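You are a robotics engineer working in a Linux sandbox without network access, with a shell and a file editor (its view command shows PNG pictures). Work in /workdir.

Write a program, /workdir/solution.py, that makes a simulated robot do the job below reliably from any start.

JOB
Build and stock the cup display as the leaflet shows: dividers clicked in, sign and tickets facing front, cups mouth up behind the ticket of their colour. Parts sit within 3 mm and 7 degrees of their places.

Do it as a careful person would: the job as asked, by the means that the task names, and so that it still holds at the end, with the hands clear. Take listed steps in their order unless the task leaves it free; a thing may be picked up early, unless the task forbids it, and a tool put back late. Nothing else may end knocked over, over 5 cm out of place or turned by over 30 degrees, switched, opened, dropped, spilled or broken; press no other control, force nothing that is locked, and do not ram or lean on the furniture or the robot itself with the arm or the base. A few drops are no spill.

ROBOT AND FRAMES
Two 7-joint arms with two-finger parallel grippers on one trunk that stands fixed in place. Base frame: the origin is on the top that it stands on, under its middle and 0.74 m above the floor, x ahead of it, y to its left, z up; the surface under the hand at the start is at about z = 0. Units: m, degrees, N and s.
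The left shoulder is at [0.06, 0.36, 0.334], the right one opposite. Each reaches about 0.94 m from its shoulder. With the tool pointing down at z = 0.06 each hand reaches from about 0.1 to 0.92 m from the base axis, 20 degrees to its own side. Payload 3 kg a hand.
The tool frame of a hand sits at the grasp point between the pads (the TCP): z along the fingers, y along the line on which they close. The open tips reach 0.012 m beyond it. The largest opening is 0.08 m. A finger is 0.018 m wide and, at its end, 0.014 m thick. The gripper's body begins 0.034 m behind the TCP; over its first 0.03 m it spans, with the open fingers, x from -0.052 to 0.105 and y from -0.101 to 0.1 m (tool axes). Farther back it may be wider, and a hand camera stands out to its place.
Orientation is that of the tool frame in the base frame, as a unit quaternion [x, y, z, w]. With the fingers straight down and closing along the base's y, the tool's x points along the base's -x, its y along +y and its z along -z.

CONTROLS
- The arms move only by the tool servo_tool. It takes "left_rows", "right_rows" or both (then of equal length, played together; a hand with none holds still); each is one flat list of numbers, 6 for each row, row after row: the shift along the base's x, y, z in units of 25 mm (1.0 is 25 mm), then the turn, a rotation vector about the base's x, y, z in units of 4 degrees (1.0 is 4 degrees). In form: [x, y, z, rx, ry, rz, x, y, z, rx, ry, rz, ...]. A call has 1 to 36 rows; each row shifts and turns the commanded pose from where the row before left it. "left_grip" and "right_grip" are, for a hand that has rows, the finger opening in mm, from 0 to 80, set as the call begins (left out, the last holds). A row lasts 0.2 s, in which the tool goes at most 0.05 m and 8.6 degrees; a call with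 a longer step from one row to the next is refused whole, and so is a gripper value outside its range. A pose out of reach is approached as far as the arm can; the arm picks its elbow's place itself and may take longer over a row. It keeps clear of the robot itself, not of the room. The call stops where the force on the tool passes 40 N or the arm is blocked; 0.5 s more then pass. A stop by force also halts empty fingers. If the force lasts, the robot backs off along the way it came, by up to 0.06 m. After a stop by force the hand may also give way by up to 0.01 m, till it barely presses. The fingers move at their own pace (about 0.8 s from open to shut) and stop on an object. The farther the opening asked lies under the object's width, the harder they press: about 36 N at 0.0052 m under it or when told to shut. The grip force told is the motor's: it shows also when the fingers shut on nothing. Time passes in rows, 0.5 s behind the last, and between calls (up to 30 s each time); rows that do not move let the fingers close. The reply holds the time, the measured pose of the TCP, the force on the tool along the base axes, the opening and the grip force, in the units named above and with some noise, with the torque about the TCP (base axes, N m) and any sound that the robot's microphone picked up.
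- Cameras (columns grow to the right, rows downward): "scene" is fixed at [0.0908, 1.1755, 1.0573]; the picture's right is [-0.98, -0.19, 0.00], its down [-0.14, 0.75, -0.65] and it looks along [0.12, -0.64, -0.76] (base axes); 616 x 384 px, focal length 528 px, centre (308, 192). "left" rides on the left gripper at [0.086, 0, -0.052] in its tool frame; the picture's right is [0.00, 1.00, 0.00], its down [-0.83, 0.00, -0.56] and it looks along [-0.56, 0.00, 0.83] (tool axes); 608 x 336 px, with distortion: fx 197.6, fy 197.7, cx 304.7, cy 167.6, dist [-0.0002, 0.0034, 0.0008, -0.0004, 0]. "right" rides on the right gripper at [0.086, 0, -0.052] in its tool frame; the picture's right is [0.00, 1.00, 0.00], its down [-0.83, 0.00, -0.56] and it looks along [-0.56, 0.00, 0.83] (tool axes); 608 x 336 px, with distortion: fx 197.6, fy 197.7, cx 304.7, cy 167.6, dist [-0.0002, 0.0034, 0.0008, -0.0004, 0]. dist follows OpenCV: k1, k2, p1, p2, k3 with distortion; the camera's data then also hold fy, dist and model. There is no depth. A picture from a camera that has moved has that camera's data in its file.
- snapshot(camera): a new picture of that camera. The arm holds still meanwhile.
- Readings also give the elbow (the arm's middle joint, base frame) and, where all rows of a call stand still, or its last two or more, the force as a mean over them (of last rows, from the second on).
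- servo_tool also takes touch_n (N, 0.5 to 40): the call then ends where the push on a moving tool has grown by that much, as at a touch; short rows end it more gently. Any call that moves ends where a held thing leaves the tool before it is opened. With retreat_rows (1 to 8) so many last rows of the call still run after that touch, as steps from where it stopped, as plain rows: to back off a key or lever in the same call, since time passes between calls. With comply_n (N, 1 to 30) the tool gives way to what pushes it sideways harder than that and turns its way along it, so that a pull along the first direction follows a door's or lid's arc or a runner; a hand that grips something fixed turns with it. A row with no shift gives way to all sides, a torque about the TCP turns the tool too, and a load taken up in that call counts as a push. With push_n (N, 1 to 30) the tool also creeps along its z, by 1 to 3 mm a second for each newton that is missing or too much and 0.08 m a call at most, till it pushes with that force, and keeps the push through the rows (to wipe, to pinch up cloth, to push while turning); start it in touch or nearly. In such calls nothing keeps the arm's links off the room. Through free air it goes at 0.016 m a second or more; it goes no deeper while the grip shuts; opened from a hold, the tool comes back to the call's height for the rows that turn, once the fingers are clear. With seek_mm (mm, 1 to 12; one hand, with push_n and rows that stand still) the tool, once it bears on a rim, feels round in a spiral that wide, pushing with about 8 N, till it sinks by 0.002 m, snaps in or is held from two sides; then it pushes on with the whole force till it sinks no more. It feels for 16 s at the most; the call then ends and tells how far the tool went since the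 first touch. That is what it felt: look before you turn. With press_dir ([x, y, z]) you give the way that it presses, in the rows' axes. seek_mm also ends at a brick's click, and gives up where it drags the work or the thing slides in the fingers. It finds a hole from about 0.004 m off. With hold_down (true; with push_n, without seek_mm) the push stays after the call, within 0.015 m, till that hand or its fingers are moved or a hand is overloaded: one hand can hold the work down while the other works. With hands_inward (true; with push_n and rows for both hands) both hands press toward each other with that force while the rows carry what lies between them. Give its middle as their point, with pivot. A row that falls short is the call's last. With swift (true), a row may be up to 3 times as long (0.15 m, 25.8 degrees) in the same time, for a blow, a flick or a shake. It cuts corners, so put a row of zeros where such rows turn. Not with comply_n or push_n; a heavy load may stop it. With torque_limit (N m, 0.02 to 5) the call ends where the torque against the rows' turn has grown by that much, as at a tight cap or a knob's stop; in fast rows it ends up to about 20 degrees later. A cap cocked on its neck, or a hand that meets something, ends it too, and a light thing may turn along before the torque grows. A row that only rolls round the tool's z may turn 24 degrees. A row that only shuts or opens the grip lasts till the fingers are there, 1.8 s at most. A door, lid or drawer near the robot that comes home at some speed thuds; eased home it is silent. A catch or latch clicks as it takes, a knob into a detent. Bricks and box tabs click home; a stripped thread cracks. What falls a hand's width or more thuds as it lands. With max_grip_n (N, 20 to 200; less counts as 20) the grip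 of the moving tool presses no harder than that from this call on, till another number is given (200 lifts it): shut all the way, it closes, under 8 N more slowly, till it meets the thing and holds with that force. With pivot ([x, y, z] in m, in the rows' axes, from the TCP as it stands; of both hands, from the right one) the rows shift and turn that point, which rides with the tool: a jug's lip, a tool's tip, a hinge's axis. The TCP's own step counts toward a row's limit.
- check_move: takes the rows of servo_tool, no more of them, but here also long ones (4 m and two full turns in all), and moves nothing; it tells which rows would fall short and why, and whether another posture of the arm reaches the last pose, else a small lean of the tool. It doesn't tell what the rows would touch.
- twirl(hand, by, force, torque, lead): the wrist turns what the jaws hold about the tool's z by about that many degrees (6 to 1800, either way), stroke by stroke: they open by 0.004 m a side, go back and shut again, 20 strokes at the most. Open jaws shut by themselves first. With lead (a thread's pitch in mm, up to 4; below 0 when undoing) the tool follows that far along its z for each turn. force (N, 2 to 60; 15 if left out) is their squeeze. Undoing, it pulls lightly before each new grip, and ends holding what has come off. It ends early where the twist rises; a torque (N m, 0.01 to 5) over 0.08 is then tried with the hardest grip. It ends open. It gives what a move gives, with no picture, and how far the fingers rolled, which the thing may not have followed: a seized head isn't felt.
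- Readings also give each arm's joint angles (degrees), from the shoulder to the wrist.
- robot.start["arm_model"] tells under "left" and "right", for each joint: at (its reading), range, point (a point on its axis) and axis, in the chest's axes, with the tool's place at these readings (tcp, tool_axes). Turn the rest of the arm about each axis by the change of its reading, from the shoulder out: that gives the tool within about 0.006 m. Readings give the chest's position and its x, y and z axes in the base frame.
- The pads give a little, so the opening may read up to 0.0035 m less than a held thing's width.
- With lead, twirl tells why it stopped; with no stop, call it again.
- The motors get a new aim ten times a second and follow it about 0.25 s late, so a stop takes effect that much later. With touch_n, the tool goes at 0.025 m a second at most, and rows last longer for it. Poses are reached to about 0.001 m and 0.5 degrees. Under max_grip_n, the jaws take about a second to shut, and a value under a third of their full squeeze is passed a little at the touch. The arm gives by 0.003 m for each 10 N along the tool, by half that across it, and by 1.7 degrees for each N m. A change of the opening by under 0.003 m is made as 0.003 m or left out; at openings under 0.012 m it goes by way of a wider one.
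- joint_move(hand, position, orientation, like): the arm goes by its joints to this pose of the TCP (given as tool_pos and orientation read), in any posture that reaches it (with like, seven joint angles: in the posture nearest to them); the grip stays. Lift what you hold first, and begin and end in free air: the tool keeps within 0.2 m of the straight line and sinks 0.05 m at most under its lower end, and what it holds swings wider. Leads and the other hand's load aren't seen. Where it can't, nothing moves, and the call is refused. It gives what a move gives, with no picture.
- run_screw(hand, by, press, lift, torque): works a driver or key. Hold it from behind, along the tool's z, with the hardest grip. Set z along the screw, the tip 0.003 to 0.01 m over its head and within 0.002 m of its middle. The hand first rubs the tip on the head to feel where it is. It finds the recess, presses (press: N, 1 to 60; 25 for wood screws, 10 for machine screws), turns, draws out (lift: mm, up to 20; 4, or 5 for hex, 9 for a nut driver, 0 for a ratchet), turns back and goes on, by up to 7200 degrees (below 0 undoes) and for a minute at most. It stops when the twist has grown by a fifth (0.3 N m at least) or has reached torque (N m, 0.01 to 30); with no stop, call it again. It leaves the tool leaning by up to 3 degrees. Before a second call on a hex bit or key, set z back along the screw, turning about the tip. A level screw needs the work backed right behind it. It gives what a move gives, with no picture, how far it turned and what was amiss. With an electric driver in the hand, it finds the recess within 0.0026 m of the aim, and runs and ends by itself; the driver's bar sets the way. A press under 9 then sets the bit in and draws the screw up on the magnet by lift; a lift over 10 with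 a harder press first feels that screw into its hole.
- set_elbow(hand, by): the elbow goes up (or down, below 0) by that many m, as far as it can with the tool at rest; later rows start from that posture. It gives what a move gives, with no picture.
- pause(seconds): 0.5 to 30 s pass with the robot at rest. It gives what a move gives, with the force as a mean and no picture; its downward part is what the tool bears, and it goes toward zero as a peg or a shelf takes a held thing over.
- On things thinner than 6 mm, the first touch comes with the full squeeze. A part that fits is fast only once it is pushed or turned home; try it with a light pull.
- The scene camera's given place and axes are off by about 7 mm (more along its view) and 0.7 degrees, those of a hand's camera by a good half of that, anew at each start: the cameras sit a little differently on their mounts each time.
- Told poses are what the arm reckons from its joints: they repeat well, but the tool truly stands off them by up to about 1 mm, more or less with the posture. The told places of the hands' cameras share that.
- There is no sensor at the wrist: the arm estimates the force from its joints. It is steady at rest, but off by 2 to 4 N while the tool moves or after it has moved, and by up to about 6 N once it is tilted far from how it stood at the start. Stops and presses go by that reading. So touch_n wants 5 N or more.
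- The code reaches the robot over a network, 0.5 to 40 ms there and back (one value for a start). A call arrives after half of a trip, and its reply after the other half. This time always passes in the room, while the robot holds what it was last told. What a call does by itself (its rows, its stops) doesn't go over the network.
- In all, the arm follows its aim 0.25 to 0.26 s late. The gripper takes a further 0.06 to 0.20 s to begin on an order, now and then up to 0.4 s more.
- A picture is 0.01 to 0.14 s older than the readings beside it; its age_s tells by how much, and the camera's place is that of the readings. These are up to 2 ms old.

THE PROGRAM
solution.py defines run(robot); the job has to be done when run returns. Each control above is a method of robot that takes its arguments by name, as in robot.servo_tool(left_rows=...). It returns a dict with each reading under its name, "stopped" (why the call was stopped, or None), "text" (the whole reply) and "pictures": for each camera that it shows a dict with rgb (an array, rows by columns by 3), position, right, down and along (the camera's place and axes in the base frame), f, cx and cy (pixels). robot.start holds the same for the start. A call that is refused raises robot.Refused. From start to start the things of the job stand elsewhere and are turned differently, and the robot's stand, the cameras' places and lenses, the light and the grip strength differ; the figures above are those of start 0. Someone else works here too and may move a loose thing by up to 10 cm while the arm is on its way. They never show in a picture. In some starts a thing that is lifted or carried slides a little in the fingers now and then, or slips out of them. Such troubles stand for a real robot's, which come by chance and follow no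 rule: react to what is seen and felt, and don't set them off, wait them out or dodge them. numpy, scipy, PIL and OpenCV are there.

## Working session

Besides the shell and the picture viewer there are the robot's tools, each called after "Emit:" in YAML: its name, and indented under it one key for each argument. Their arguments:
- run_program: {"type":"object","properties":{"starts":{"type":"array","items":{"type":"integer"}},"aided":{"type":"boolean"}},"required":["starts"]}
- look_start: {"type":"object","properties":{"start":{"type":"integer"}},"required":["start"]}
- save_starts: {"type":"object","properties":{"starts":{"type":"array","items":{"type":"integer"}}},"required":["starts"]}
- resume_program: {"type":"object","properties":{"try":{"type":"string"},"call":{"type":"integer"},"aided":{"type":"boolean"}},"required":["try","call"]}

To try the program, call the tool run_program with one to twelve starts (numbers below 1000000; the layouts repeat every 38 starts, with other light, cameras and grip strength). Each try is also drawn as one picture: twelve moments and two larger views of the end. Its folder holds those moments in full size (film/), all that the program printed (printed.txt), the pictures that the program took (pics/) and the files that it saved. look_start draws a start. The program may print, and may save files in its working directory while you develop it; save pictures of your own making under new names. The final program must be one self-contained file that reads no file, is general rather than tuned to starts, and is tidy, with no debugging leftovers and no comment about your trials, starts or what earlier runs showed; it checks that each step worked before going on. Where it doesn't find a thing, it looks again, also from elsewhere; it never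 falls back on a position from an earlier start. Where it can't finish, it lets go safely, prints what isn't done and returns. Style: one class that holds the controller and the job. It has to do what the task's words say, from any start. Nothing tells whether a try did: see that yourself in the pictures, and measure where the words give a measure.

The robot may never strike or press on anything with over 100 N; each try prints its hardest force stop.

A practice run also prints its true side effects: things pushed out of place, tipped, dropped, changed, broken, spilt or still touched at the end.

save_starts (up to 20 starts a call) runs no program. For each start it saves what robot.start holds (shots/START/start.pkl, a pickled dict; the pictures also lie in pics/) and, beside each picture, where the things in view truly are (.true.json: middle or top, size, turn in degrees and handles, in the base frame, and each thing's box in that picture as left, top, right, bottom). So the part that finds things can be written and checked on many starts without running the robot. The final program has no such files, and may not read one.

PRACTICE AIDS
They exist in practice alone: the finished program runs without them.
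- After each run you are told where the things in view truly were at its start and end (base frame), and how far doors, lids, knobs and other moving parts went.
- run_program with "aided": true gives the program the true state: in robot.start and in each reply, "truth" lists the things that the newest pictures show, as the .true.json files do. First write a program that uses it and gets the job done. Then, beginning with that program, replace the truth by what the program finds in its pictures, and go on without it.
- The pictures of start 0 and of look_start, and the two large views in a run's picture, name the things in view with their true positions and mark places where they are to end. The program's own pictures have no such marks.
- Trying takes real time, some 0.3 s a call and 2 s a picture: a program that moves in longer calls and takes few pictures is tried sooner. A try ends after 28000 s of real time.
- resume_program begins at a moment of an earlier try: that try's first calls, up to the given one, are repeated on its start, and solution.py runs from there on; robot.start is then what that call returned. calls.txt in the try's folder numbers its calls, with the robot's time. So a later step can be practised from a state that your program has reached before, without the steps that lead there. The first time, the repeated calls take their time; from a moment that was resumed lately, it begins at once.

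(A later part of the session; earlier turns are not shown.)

```bash
cd /workdir && cat src/e_motion.py src/f_look.py
```

```text
class CupDisplay:
    """The controller and the job."""

    def __init__(self, robot):
        self.robot = robot
        self.now = robot.start
        self.aim = {hand: self.tool(hand) for hand in HANDS}
        self.load = dict.fromkeys(HANDS)
        self.mounts = dict.fromkeys(HANDS, CAMERA)
        self.tray = self.rack = self.at_work = None
        self.things, self.lost, self.places, self.shunned, self.known, self.last_had = [], [], [], [], {}, {}
        self.snapped, self.just_looked, self.last_goal, self.berth = False, False, None, 0.0
        self.fixtures = [TABLE, *WALLS, *NOT_YET_SEEN]
        self.random = np.random.default_rng(0)

    # ------------------------------------------------------------ readings

    def tool(self, hand):
        return frame(self.now[f"{hand}_tool_pos"], Rotation.from_quat(self.now[f"{hand}_orientation"]).as_matrix())

    def joints(self, hand):
        return np.radians(READING_SIGN * np.array(self.now[f"{hand}_joint angles"]) + READING_ZERO)

    def opening(self, hand):
        return self.now[f"{hand}_width"]

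    # ------------------------------------------------------------ short straight moves

    def servo(self, hand, *poses, pace=0.03, rest=0, opening=None, **options):
        """Leads the tool through the poses at `pace` metres a row. False if it was stopped on the way."""
        rows, last = [], self.aim[hand]
        for pose in poses:
            move, spin = step_between(last, pose)
            count = int(np.ceil(max(norm(move) / pace, norm(spin) / min(8, 400 * pace), 1)))
            rows += [np.r_[move / 0.025, spin / 4] / count] * count
            last = pose
        rows += [np.zeros(6)] * rest
        if opening is not None:
            options[f"{hand}_grip"] = float(np.clip(opening / MM, 0, 80))
        for first in range(0, len(rows), 36):
            options[f"{hand}_rows"] = np.concatenate(rows[first:first + 36]).tolist()
            self.now = self.robot.servo_tool(**options)
            self.snapped |= any(line.startswith("heard") and "snap" in line for line in self.now["text"].splitlines())
            if self.now["stopped"] or "out of reach" in self.now["text"]:
                self.berth = min(self.berth + 2 * MM * ("robot's body" in self.now["text"]), 8 * MM)
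                self.aim[hand] = self.tool(hand)
                return False
        self.aim[hand] = self.tool(hand) if "push_n" in options else last
        return True

    def set_opening(self, hand, opening, **options):
        """Moves the fingers and waits for them. A small change, which they would leave out, goes by way of a wider one."""
        if 0 < opening < 0.07 and 0.5 * MM < abs(self.opening(hand) - opening) < 3.5 * MM and not self.load[hand]:
            self.set_opening(hand, opening + 8 * MM)
        self.servo(hand, rest=1, opening=opening, **options)
        for _ in range(4):
            before = self.opening(hand)
            if opening > 0 and abs(before - opening) < 1.5 * MM:
                return
            self.servo(hand, rest=1)
            if abs(self.opening(hand) - before) < 0.3 * MM:
                return

    # ------------------------------------------------------------ keeping clear

    def solids(self, without=()):
        held = [load.item for load in self.load.values() if load]
        standing = [item for item in self.things if not any(item is other for other in (*without, *held))]
        return self.fixtures + [row for item in standing for row in solids_of(item)]

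    def on_tool(self, hand):
        load = self.load[hand]
        spheres = hand_spheres(self.opening(hand))
        return np.vstack([spheres, part_spheres(load.item.kind, load.pose)]) if load else spheres

    def slack(self, hand, joints, on_tool, solids, margin, other_joints=None):
        """How much more room each posture has than it needs."""
        centres, radii = arm_spheres(hand, joints, on_tool)
        other = OTHER[hand]
        others, other_radii = arm_spheres(
            other, self.joints(other) if other_joints is None else other_joints, self.on_tool(other))
        low, high = centres.min((0, 1)) - 0.16, centres.max((0, 1)) + 0.16
        near = ((others[0] > low) & (others[0] < high)).all(1)
        shoulder, forearm, riding = slice(0, 10), slice(22, 28), slice(len(LINK_SPHERES), None)
        margins = np.r_[np.full(len(LINK_SPHERES), ARM_MARGIN), np.full(len(on_tool), margin)]
        free, sizes = centres[:, 10:], radii[10:]
        return np.min([
            (solid_gaps(free, sizes, solids) - margins[10:]).min(1),
            solid_gaps(free, sizes, ROBOT_SOLIDS).min(1) - self.berth,
            sphere_gaps(centres, radii, others[0, near], other_radii[near]) - ARM_MARGIN,
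            sphere_gaps(centres[:, 22:], radii[22:], centres[:, shoulder], radii[shoulder]) - ARM_MARGIN,
            sphere_gaps(centres[:, riding], radii[riding], centres[:, forearm], radii[forearm]) - ARM_MARGIN], 0)

    def posture_for(self, hand, poses, on_tool, solids, margin, other_joints=None):
        """The easiest posture at the last pose from which the tool can go straight along the poses."""
        joints = postures(hand, poses[0])
        joints = joints[(limit_gap(joints) > 0.05) & (joints[:, 3] < -0.7)]
        cost = (0.25 * joints[:, 2] ** 2 + 0.15 * joints[:, 4] ** 2 + 2 * np.exp(-limit_gap(joints) / 0.15)
                + 0.15 * np.abs(joints - self.joints(hand)) @ JOINT_LEVER)
        order = np.argsort(cost)
        for batch in (order[:8:2], order[8::max(1, len(order) // 24)]):
            kept, price = joints[batch], cost[batch]
            for index, pose in enumerate(poses):
                if len(kept) and index:
                    kept, arrived = follow(hand, kept, pose)
                    good = arrived & (limit_gap(kept) > 0.04) & (kept[:, 3] < -0.65)
                    kept, price = kept[good], price[good]
                if len(kept):
                    slack = self.slack(hand, kept, on_tool, solids, margin, other_joints)
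                    kept, price = kept[slack > 0], (price + 0.3 * np.exp(-np.abs(slack) / 0.005))[slack > 0]
            if len(kept):
                return SimpleNamespace(joints=kept[price.argmin()], cost=price.min())
        return None

    # ------------------------------------------------------------ long moves

    def route(self, hand, goal):
        """Postures that lead to the goal through free air."""
        start, on_tool, solids = self.joints(hand), self.on_tool(hand), self.solids() + [LOW_THINGS]
        ends = np.array([start, goal])
        tight = np.minimum(self.slack(hand, ends, on_tool, solids, TRAVEL_MARGIN), 0) - 2 * MM

        def length(a, b):
            return np.abs(a - b) @ JOINT_LEVER

        def roomy(joints):
            needed = np.minimum((tight + 0.05 * length(joints[:, None], ends)).min(1), 0)
            return self.slack(hand, joints, on_tool, solids, TRAVEL_MARGIN) >= needed

        def advance(origin, target):
            """The last free posture on the straight way to the target."""
            way = np.linspace(origin, target, int(length(origin, target) / 0.03) + 2)
            for first in range(1, len(way), 16):
                free = roomy(way[first:first + 16])
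                if not free.all():
                    return way[max(first + free.argmin() - 2, 0)]
            return target

        def grow(tree, target):
            """Extends a tree of ways toward the target and returns the new way."""
            nearest = tree[length(np.array([way[-1] for way in tree]), target).argmin()]
            end = advance(nearest[-1], target)
            if length(end, nearest[-1]) < 1e-6:
                return nearest
            middle = (nearest[-1] + end) / 2
            tree += [nearest + [middle], nearest + [middle, end]]
            return tree[-1]

        def straightened(way):
            last = next(k for k in range(len(way) - 1, 0, -1) if k == 1 or advance(way[0], way[k]) is way[k])
            return [way[last]] + (straightened(way[last:]) if last < len(way) - 1 else [])

        trees = [[start]], [[goal]]
        for attempt in range(500):
            side = attempt % 2
            if attempt == 0:
                target = start
            elif attempt < 7:
                rise = shift(0.02 * ((attempt - 1) // 2), 0, 0.07 * ((attempt + 1) // 2))
                target = follow(hand, ends[side], rise @ tool_pose(hand, ends[side]), 6)[0][0]
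            else:
                blend = self.random.dirichlet((0.5, 0.5, 0.5)) @ [start, goal, RAISED]
                target = blend + self.random.normal(0, min(0.2 + attempt / 150, 0.9), 7)
            way = grow(trees[side], np.clip(target, JOINT_LOW + 0.04, JOINT_HIGH - 0.04) if attempt else start)
            back = grow(trees[1 - side], way[-1])
            if length(way[-1], back[-1]) < 1e-6:
                whole = way + back[-2::-1]
                return straightened(whole[::-1] if side else whole)
        raise RuntimeError(f"no free way for the {hand} arm")

    def joint_step(self, hand, start, goal):
        """One straight move in the joints, cut in two where it would swing wide or is refused."""
        pose = tool_pose(hand, goal)
        way = link_frames(hand, np.linspace(start, goal, 13))[1][:, -1]
        if (norm(way - np.linspace(way[0], way[-1], 13)).max() < 0.12
                and way[:, 2].min() > min(way[0, 2], way[-1, 2]) - 0.03):
            with contextlib.suppress(self.robot.Refused):
                self.now = self.robot.joint_move(
                    hand=hand, position=pose[:3, 3].tolist(),
                    orientation=Rotation.from_matrix(pose[:3, :3]).as_quat().tolist(),
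                    like=((np.degrees(goal) - READING_ZERO) * READING_SIGN).tolist())
                return self.check_arrival(hand, pose)
        if np.abs(goal - start).max() < 0.15:
            self.servo(hand, pose)
            return self.check_arrival(hand, pose)
        self.joint_step(hand, start, (start + goal) / 2)
        self.joint_step(hand, (start + goal) / 2, goal)

    def check_arrival(self, hand, pose):
        arrived = not self.now["stopped"] and norm(self.tool(hand)[:3, 3] - pose[:3, 3]) < 4 * MM
        self.aim[hand] = pose if arrived else self.tool(hand)
        if not arrived:
            self.check_load(hand)
            raise RuntimeError(f"the {hand} arm was stopped on its way")

    def travel(self, hand, goal):
        self.last_goal = hand, tool_pose(hand, goal)
        if np.abs(goal - self.joints(hand)).max() > 0.02:
            for joints in self.route(hand, goal):
                self.joint_step(hand, self.joints(hand), joints)

    def park(self, hand):
        if np.abs(RAISED - self.joints(hand)).max() > 0.1:
            self.travel(hand, RAISED)

    def go_to(self, hand, pose):
        """Takes the tool to a pose in free air. False if no posture reaches it."""
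        on_tool = self.on_tool(hand) if self.load[hand] else hand_spheres(0.08)
        found = self.posture_for(hand, [pose], on_tool, self.solids() + [LOW_THINGS], TRAVEL_MARGIN, RAISED)
        if found:
            self.park(OTHER[hand])
            try:
                self.travel(hand, found.joints)
            except RuntimeError:
                return False
        return bool(found)

    # ------------------------------------------------------------ looking

    def look(self, hand):
        self.servo(hand, rest=1)
        picture = self.robot.snapshot(camera=hand)["pictures"][hand]
        return view_of(hand, picture, self.tool(hand), self.mounts[hand], self.opening(hand), self.on_tool(hand))

    def look_from(self, poses, hands=HANDS, enough=np.inf):
        """Pictures from those of the tool poses that an empty hand reaches, the nearer hand first."""
        views = []
        for pose in poses:
            for hand in sorted(hands, key=lambda hand: pose[1, 3] * MIRROR[hand][1]):
                if len(views) < enough and not self.load[hand] and self.go_to(hand, pose):
                    self.set_opening(hand, 0.08)
                    views.append(self.look(hand))
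                    break
        return views

    def look_over_bench(self, azimuth=0):
        spots = [(0.49, y) for y in (0.1, 0.3, 0.5, 0.7)] + [(0.3, y) for y in (0.7, 0.5, 0.3, 0.1, -0.1, -0.3, -0.5)]
        spots += [(0.49, y) for y in (-0.5, -0.3, -0.1)]
        return self.look_from([looking_at(x, y, azimuth) for x, y in spots])

    def look_round(self, x, y):
        poses = [looking_at(x + dx, y + dy, azimuth, 12, 0.36) for azimuth in (0, 60, -60)
                 for dx, dy in ((0, 0.09), (0, -0.09), (0.1, 0))]
        return self.look_from(poses, enough=3)

    def look_closely(self, x, y):
        return self.look_from([looking_at(x, y, azimuth, 32, 0.22) for azimuth in (90, -90, 0, 45, -45, 135, -135)], enough=3)

    def find_tray(self, views):
        """Adds close views of what looks most like the tray and calibrates the cameras on it. Its pose, if it is the tray."""
        def align():
            for hand in {view.hand for view in views}:
                align_by_pads([view for view in views if view.hand == hand])

        align()
        model = looks("tray")
        for _, pose in candidates(views, model.sought, *BENCH, model.yaws, 1):
            for hand in HANDS[::-1]:
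                poses = [looking_at(*pose[:2, 3], azimuth, lean, distance)
                         for lean, distance in ((20, 0.3), (35, 0.33)) for azimuth in (90, -90, 0, 45, -45, 120)]
                views += self.look_from(poses, [hand], enough=3)
            align()
            mounts, pose = calibrated(views, pose)
            if all(support([view for view in views if view.hand == hand], model.edges, pose)[0] > 0.5 for hand in HANDS):
                self.mounts = mounts
                return pose
        return None

    def survey(self):
        """Finds the tray, how the cameras sit, the parts, and what else the arms must keep off."""
        views = []
        for azimuth in (0, 45, -45):
            views += self.look_over_bench(azimuth)
            if (pose := self.find_tray(views)) is not None:
                break
        else:
            raise RuntimeError("the tray is nowhere to be seen")
        self.tray, self.at_work = thing("tray", pose), pose[:2, 3]
        self.things, self.places = [self.tray], places_in(pose)
        self.take_stock(views, *BENCH)
        if self.missing():
            views += self.look_over_bench(30)
            self.take_stock(views, *BENCH)
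        self.fixtures = [TABLE, *WALLS, *self.obstacles(views)]

    def obstacles(self, views):
        """The leaflets on their stands and the tall things of other jobs."""
        feet = []
        for fit in sightings(views, "leaflet", (self.tray.pose[0, 3] + 0.15, BENCH[0][1]), BENCH[1], 12):
            if all(norm(fit.pose[:3, 3] - foot[:3, 3]) > 0.4 for foot in feet):
                feet.append(fit.pose)
        found = [leaflet_solid(foot) for foot in feet] or NOT_YET_SEEN[1:]
        columns = columns_over(views, *BENCH)
        known = found + [row for item in self.things for row in solids_of(item)]
        strange = solid_gaps(columns * (1, 1, 0) + (0, 0, 0.01), 0.0, known) > 0.022
        return found + [post(x, y, 0, height + 0.015, 0.012) for x, y, height in columns[strange]]

    # ------------------------------------------------------------ keeping track of the parts

    def missing(self):
        return [kind for kind, count in KIT.items() if sum(item.kind == kind for item in self.things) < count]

    def take_stock(self, views, low, high):
        """Replaces what is known of the loose things between two corners of the table by what the views show."""
        def stays(item):
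            x, y = (item.stand or item).pose[:2, 3]
            return item.place or item.kind in ("tray", "holder") or not (low[0] < x < high[0] and low[1] < y < high[1])

        doubtful = [item for item in self.things if not stays(item)] + self.lost
        self.things, self.lost = [item for item in self.things if stays(item)], []
        for item in doubtful:
            if item.kind in KIT and not item.stand and (fit := measured(views, guise_of(item), item.pose)).share > 0.6:
                item.pose = fit.pose
                self.things.append(item)
        if not any(item is self.rack for item in self.things):
            for fit in sightings(views, "rack", low, high, 2)[:1]:
                self.read_rack(views, fit.pose)
        for kind, guises in (("sign", ["sign"]), ("cup", ["cup"]), ("divider", ["divider", "lying divider"])):
            fits = [fit for guise in guises if kind in self.missing() for fit in sightings(views, guise, low, high, 3 * KIT[kind])]
            for fit in sorted(fits, key=lambda fit: -fit.merit):
                if kind in self.missing() and self.unclaimed(fit.pose, (kind, "tray")):
                    self.note(views, thing(kind, fit.pose))

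    def unclaimed(self, pose, kinds):
        """Whether no known thing of these kinds stands where a part is sighted."""
        others = [row for item in self.things if item.kind in kinds for row in solids_of(item)]
        return solid_gaps(np.array([[*pose[:2, 3], 8 * MM]]), 0.0, [WALLS[0], *others])[0] > 4 * MM

    def note(self, views, item):
        """Adds a sighted part to the known things, the right way round."""
        if item.kind == "cup":
            item.colour = colour_of(views, item.pose)
        if item.kind == "ticket":
            item.pose = label_out(views, item.pose)
        if item.kind == "divider" and upright(item) and item.pose[0, 0] < 0:
            item.pose = measured(views, "divider", item.pose @ turn("z", 180)).pose
        if item.kind == "sign" and self.unclaimed(item.pose, ["tray"]):
            foot = apply(item.pose, (0, 0, -SIZE["sign"][2] / 2))
            self.things = [other for other in self.things if other.kind != "holder"]
            self.things.append(thing("holder", planar(*foot[:2], yaw_of(item.pose))))
        if item.kind != "cup" or item.colour:
            self.things.append(item)

    def search_fallen(self, kind, spot):
        """Looks for a lost part round the spot where it was last had: from afar, then closely at what may be it."""
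        had = [item.colour for item in self.things if item.kind == kind]
        colour = next(colour for colour in LANES if colour not in had) if kind == "ticket" else None
        name, tried = guise_of(thing(kind, np.eye(4), colour)), []
        for lead in fallen_sightings(self.look_round(*spot), name, spot, 0.14):
            where = lead.pose[:2, 3]
            if len(tried) < 4 and self.unclaimed(lead.pose, KIT) and all(norm(where - other) > 0.03 for other in tried):
                tried.append(where)
                views = self.look_closely(*where)
                for fit in fallen_sightings(views, name, where, 0.035):
                    if fit.merit > 0.55 and self.unclaimed(fit.pose, KIT):
                        return self.note(views, thing(kind, fit.pose, colour))

    def read_rack(self, views, pose):
        """Notes the rack and the cards in it. The tickets' prices face away from the stops."""
        def tickets(pose):
            shares = [{colour: measured(views, f"{colour} ticket", pose @ slot, (2, 1.5)).share for colour in LANES}
                      for slot in RACK_SLOTS["ticket"]]
            return [(max(share, key=share.get), pose @ slot)
                    for slot, share in zip(RACK_SLOTS["ticket"], shares) if max(share.values()) > 0.4]

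        pose = max(pose, pose @ turn("z", 180), key=lambda pose: len(tickets(pose)))
        home = self.rack.home if self.rack and norm(self.rack.home[:3, 3] - pose[:3, 3]) < 0.05 else pose
        self.rack = thing("rack", pose)
        self.rack.home = home
        self.things += [self.rack, *(thing("ticket", slot, colour, self.rack) for colour, slot in tickets(pose))]
        stops = sorted((measured(views, "stop", pose @ slot, (1.5,)).share, index) for index, slot in enumerate(RACK_SLOTS["stop"]))
        for share, index in stops[::-1]:
            if share > 0.3 and "stop" in self.missing():
                self.things.append(thing("stop", pose @ RACK_SLOTS["stop"][index], stand=self.rack))

    def look_again(self, hand, item):
        """Measures a part anew from just above it, with the camera of the hand that is to take it."""
        views = [self.look(hand)]
        whole = item.stand or item
        edges = np.vstack([moved(looks(guise_of(other)).edges, inverse(whole.pose) @ other.pose)
                           for other in self.things if other is whole or other.stand is whole])
        pose = fitted(views, edges, whole.pose, freedom_of(whole.kind, whole.pose), (6, 4, 3, 2, 1.5))
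        just_seen, self.just_looked = self.just_looked, False
        if support(views, edges, pose)[0] > 0.35:
            self.move_stand(whole, pose)
        elif not just_seen:
            raise RuntimeError(f"a {item.kind} does not show where it was")

    def check_placed(self, hand, item):
        """Whether a part that was just let go stands where it should. The depth felt in its slot vouches for a clear one."""
        if item.kind in ("divider", "stop"):
            return True
        guesses, edges = [item.pose], looks(guise_of(item)).edges
        freedom = np.eye(6)[:, (0, 1, 4)] * (1, 1, 30) if item.kind == "ticket" else freedom_of(item.kind, item.pose)
        if item.kind == "sign":
            foot = shift(z=SIZE["sign"][2] / 2)
            guesses = [item.pose @ inverse(foot) @ turn("x", lean) @ foot for lean in range(-6, 7, 2)]
        for thorough in (item.kind == "sign", True):
            views = self.look_round(*item.pose[:2, 3]) if thorough else [self.look(hand)]
            pose = max((fitted(views, edges, guess, freedom, (5, 3, 2, 1.5)) for guess in guesses),
                       key=lambda pose: support(views, edges, pose)[1])
            if support(views, edges, pose)[0] > 0.35:
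                break
        else:
            raise RuntimeError(f"a {item.kind} is not where it was let go")
        off, askew = step_between(item.pose, pose)
        true = norm(off) < TOLERANCE[item.kind] and norm(askew) < 5
        if item.kind != "ticket" or not true:
            item.pose = pose
        return true

    def review_cups(self):
        """Looks over the display and takes the cups that no longer stand true off the list of what is done."""
        views, displaced = self.look_round(*self.tray.pose[:2, 3]), False
        for place in self.places:
            if views and place.kind == "cup" and (item := place.item):
                fit = measured(views, "cup", item.pose, (5, 3, 2, 1.5))
                if fit.share < 0.35 or norm(fit.pose[:3, 3] - place.pose[:3, 3]) > 1.2 * TOLERANCE["cup"]:
                    item.pose, item.place, place.item, displaced = fit.pose, None, None, True
        return displaced
```

```bash
cd /workdir && cat src/g_handle.py src/i_job.py
```

```text
    # ------------------------------------------------------------ choosing a grasp

    def approach(self, hand, item, stages, clearance):
        """The posture above the last of some low tool poses, each with its opening, from which the hand reaches all."""
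        key = (hand, id(item), *((np.round(tool, 4) + 0.0).tobytes() for tool, _ in stages), stages[0][1])
            if id(item) not in self.known:
                self.known[id(item)] = np.array(self.solids(without=[item]))
            self.known[key] = self.search_approach(hand, stages, self.known[id(item)], LIFT[item.kind], clearance)

    def search_approach(self, hand, stages, solids, lift, clearance):
        gap = FAR
        for tool, opening in stages:
            spheres = hand_spheres(opening)
            centres = np.array([apply(shift(z=up) @ tool, spheres[:, :3]) for up in (0, 0.008, 0.02)])
            gap = min(gap, solid_gaps(centres, spheres[:, 3], solids).min() - clearance)
            if gap < 0 or solid_gaps(centres, spheres[:, 3], ROBOT_SOLIDS).min() < self.berth:
                return None
        poses = [tool for tool, _ in stages]
        poses += [shift(z=share * lift) @ poses[-1] for share in (0.5, 1)]
        found = self.posture_for(hand, poses, BODY_SPHERES, solids, -0.01, RAISED)
        if found:
            found.cost += np.exp(-gap / (2 * MM))
            found.cost += 2 * sum(hand == other and np.abs(pose - poses[-1]).max() < 0.05 for other, pose in self.shunned)
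        return found

    def way_to_take(self, hand, item, hold):
        clearance = min(1 * MM, (hold.opening - hold.width) / 2 - 1.5 * MM) if upright(item) else -0.5 * MM
        return self.approach(hand, item, [(item.pose @ hold.pose, hold.opening)], clearance)

    def way_to_leave(self, hand, item, hold, place):
        """The cheapest way to leave the part at the place: its end pose, its leading side and the posture above."""
        ways, opening = [], hold.release if place.slotted or item.kind == "cup" else hold.width + 16 * MM
        for end, side in itertools.product(alike(item.kind, place.pose), hold.sides if place.slotted else (0,)):
            stages = [(shift(z=hold.drop * abs(side)) @ end @ hold.pose, opening)]
            if side:
                entries = [pitched(item.kind, side, along, 0, sink, ENTRY_PITCH[item.kind])
                           for along, sink in ((0, 4 * MM), (RIM_TOUCH, 2.5 * MM))]
                stages += [(end @ entry @ hold.pose, hold.width) for entry in entries]
            if side and item.kind == "divider":
                stages.insert(0, (fingertip_on(end, hold), 0))
            way = self.approach(hand, item, stages, -0.5 * MM if hold.drop else 0.5 * MM)
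            if way:
                ways.append(SimpleNamespace(hand=hand, hold=hold, end=end, side=side, opening=opening, **vars(way)))
        return min(ways, key=lambda way: way.cost, default=None)

    def plan_transfer(self, item, place, bound=np.inf):
        """The cheapest way in which one hand takes an upright part and leaves it at the place."""
        best = None
        for hold, hand in itertools.product(grasps_from_above(item.kind) if upright(item) else (), HANDS):
            if hold.cost + 1.0 > bound:
                break
            leave = self.way_to_leave(hand, item, hold, place)
            take = leave and hold.cost + leave.cost < bound and self.way_to_take(hand, item, hold)
            if take and hold.cost + take.cost + leave.cost < bound:
                bound = hold.cost + take.cost + leave.cost
                best = SimpleNamespace(item=item, place=place, hand=hand, hold=hold, joints=take.joints,
                                       meeting=None, leave=leave, cost=bound)
        return best

    def plan_meeting(self, giver, first, second):
        """Where in the air, and in which postures, one hand can pass a part to the other."""
        taker, solids = OTHER[giver], self.solids() + [LOW_THINGS]
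        back, wrist = shift(z=-BACK_OFF), np.array([(0, 0, -0.12, 0.01)])
        for pose in meeting_poses(giver, first, second):
            give = self.posture_for(giver, [pose @ first.pose @ back, pose @ first.pose],
                                    hand_spheres(first.opening), solids, TRAVEL_MARGIN, RAISED)
            take = give and self.posture_for(taker, [pose @ second.pose, pose @ second.pose @ back],
                                             wrist, solids, TRAVEL_MARGIN, give.joints)
            if take and give.cost + take.cost < 2.5:
                return SimpleNamespace(give=give.joints, take=take.joints)
        return None

    def plan_handover(self, item, place, bound=np.inf):
        """A way in which one hand picks up a fallen part and the other takes it over by its top."""
        if upright(item):
            return None
        takes = [(hand, hold, self.way_to_take(hand, item, hold))
                 for hold, hand in itertools.product(grasps_when_fallen(item), HANDS)]
        takes = sorted((take for take in takes if take[2]), key=lambda take: take[1].cost + take[2].cost)
        for hand, first, take in takes:
            cost = first.cost + take.cost
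            for second in grasps_from_above(item.kind) if cost < bound else ():
                leave = hands_apart(first, second) and self.way_to_leave(OTHER[hand], item, second, place)
                meeting = leave and self.plan_meeting(hand, first, second)
                if meeting:
                    return SimpleNamespace(item=item, place=place, hand=hand, hold=first, joints=take.joints,
                                           meeting=meeting, leave=leave, cost=cost)
        return None

    def resting_spots(self, item):
        """Clear spots in and around the tray on which a part can stand for a while."""
        spots = [(x, y, 0) for x, y in ((0.15, -0.08), (0.15, 0), (0.15, 0.08), (0, -0.18), (0, 0.18), (0.08, 0.2), (0, 0.25))]
        spots += [(x, y, SEAT) for y in LANES.values() for x in (-0.03, 0.03)]
        others = self.solids(without=[item])[1:]
        for (x, y, z), yaw in itertools.product(spots, (0, 90, 180, 270)):
            pose = self.tray.pose @ planar(x, y, yaw, z + SIZE[item.kind][2] / 2)
            spheres = part_spheres(item.kind, shift(z=0.02) @ pose)
            if solid_gaps(spheres[:, :3], spheres[:, 3], others).min() > 10 * MM:
                yield SimpleNamespace(pose=pose, slotted=False)

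    def plan_regrasp(self, item, place, bound=np.inf):
        """A way to stand a part on a spot from which it can be taken anew and brought to its place."""
        best, pose = None, item.pose
        for spot in self.resting_spots(item):
            item.pose = spot.pose
            second = self.plan_transfer(item, place, bound - 1.0)
            item.pose = pose
            first = second and (self.plan_transfer if upright(item) else self.plan_handover)(item, spot, bound - second.cost)
            if first:
                best, bound = first, first.cost + second.cost - 0.3
                best.cost += second.cost
        return best

    def ways_to_take(self, item):
        for hold, hand in itertools.product(grasps_from_above(item.kind), HANDS):
            way = self.way_to_take(hand, item, hold)
            if way and way.cost < 3:
                yield SimpleNamespace(item=item, hand=hand, hold=hold, joints=way.joints)

    def move_stand(self, stand, pose):
        """Notes that a rack or holder now stands elsewhere, with the parts in it."""
        for item in self.things:
            if item.stand is stand:
                item.pose = pose @ inverse(stand.pose) @ item.pose
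        stand.pose, self.known = pose, {}

    def plan_drag(self, rack):
        """If a card is out of reach, a way to draw the rack a little by another, so that all are within reach."""
        cards = [item for item in self.things if item.stand is rack]
        self.known, here = {}, rack.pose
        reachable = [card for card in cards if next(self.ways_to_take(card), None)]
        if len(reachable) in (0, len(cards)):
            return None
        handles = [way for card in reachable for way in itertools.islice(self.ways_to_take(card), 4)]
        others, plan = self.solids(without=[rack, *cards])[1:], None
        for distance, angle in itertools.product((0.025, 0.04), (0, 40, -40, 75, -75, 110)):
            step = apply(turn("z", angle), (distance, 0, 0)) + rack.home[:3, 3] - here[:3, 3]
            spheres = part_spheres("rack", frame(step) @ here)
            if not plan and solid_gaps(spheres[:, :3], spheres[:, 3], others).min() > 3 * MM:
                self.move_stand(rack, frame(step) @ here)
                if all(next(self.ways_to_take(card), None) for card in cards):
                    plan = next((way for way in handles if self.way_to_take(way.hand, way.item, way.hold)), None)
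                if plan:
                    plan.step = step
                self.move_stand(rack, here)
        return plan

    def vacant(self, place, item):
        """Whether no other loose part lies on the place."""
        others = [row for other in self.things if other.kind in KIT and not other.place and other is not item
                  for row in solids_of(other)]
        spheres = part_spheres(item.kind, place.pose)
        return solid_gaps(spheres[:, :3], spheres[:, 3], [WALLS[0], *others]).min() > 0

    def open_places(self, kind):
        return [place for place in self.places if place.kind == kind and not place.item]

    def plan_next(self, kind):
        """The plan for the next part of a kind. The middle lane's card should not go in last, for want of room."""
        places = self.open_places(kind)
        if kind in ("stop", "ticket"):
            first = [place for place in places if place.lane == 0 or len(places) != 2]
        else:
            first = places[:1]
        later = [place for place in places if not any(place is other for other in first)]
        loose = [item for item in self.things if item.kind == kind and not item.place]
        self.known = {}
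        for places, (planner, good_enough) in itertools.product(
                (first, later), ((self.plan_transfer, 2), (self.plan_handover, 2), (self.plan_regrasp, 6))):
            best = None
            if planner == self.plan_regrasp:
                middle = np.mean([item.pose[:3, 3] for item in loose] or [np.zeros(3)], 0)
                loose.sort(key=lambda item: norm(item.pose[:3, 3] - middle))
            for place, item in itertools.product(places, loose):
                if item.colour == place.colour and self.vacant(place, item) and not (best and best.cost < good_enough):
                    best = planner(item, place, best.cost if best else np.inf) or best
            if best:
                return best
        raise RuntimeError(f"no way to bring a {kind} to its place")

    # ------------------------------------------------------------ the job

    def free_hands(self):
        """Gets the hands clear and empty."""
        for hand in HANDS:
            self.servo(hand, rest=2)
            if self.tool(hand)[2, 3] < 0.1 or self.load[hand]:
                self.rise(hand, 0.05)
            with contextlib.suppress(RuntimeError):
                self.check_load(hand)
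            if self.load[hand]:
                self.put_back(hand)

    def recover(self):
        """Frees the hands and looks where things are now: round the place of the setback, then all over the bench."""
        x, y = self.at_work
        self.free_hands()
        self.take_stock(self.look_round(x, y), (x - 0.16, y - 0.16), (x + 0.16, y + 0.16))
        self.last_had = {kind: self.last_had.get(kind, np.array([x, y])) for kind in self.missing()}
        for kind, spot in self.last_had.items():
            self.search_fallen(kind, spot)
        if self.missing():
            self.take_stock(self.look_over_bench(self.random.uniform(-40, 40)), *BENCH)
        self.just_looked = True

    def do_step(self, kind):
        """Brings the parts of one kind to their places, with a few attempts for each."""
        attempts, upset = 0, False
        while (left := len(self.open_places(kind))) and attempts < ATTEMPTS:
            try:
                if upset:
                    self.recover()
                upset = False
                if kind in ("stop", "ticket") and self.rack and (drag := self.plan_drag(self.rack)):
                    self.drag(drag)
                self.carry_out(self.plan_next(kind))
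            except (RuntimeError, self.robot.Refused) as setback:
                print(f"Setback: {setback}.")
                self.shunned.append(self.last_goal)
                upset = True
            attempts += 1
            if len(self.open_places(kind)) < left:
                attempts, self.berth, self.shunned = 0, 0.0, []
        if upset:
            self.free_hands()

    def withdraw(self, hand):
        """Lowers whatever the hand still holds until it bears on something, lets go and raises the arm."""
        if self.load[hand]:
            self.servo(hand, shift(z=-self.tool(hand)[2, 3]) @ self.aim[hand], touch_n=6)
            self.set_opening(hand, self.opening(hand) + 12 * MM)
            self.load[hand] = None
        if self.tool(hand)[2, 3] < 0.1:
            self.rise(hand, 0.08)
        self.park(hand)

    def run(self):
        try:
            self.survey()
            for kind in KIT:
                self.do_step(kind)
                for _ in range(2 if kind in ("cup", "sign") else 0):
                    if not self.review_cups():
                        break
                    self.do_step("cup")
        except (RuntimeError, self.robot.Refused) as failure:
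            print(f"Stopping: {failure}.")
        for hand in HANDS:
            with contextlib.suppress(RuntimeError, self.robot.Refused):
                self.withdraw(hand)
        left = [" ".join(filter(None, (place.colour, place.kind))) for place in self.places if not place.item]
        print("The display is built and stocked." if self.places and not left else f"Not done: {', '.join(left) or 'all'}.")
```

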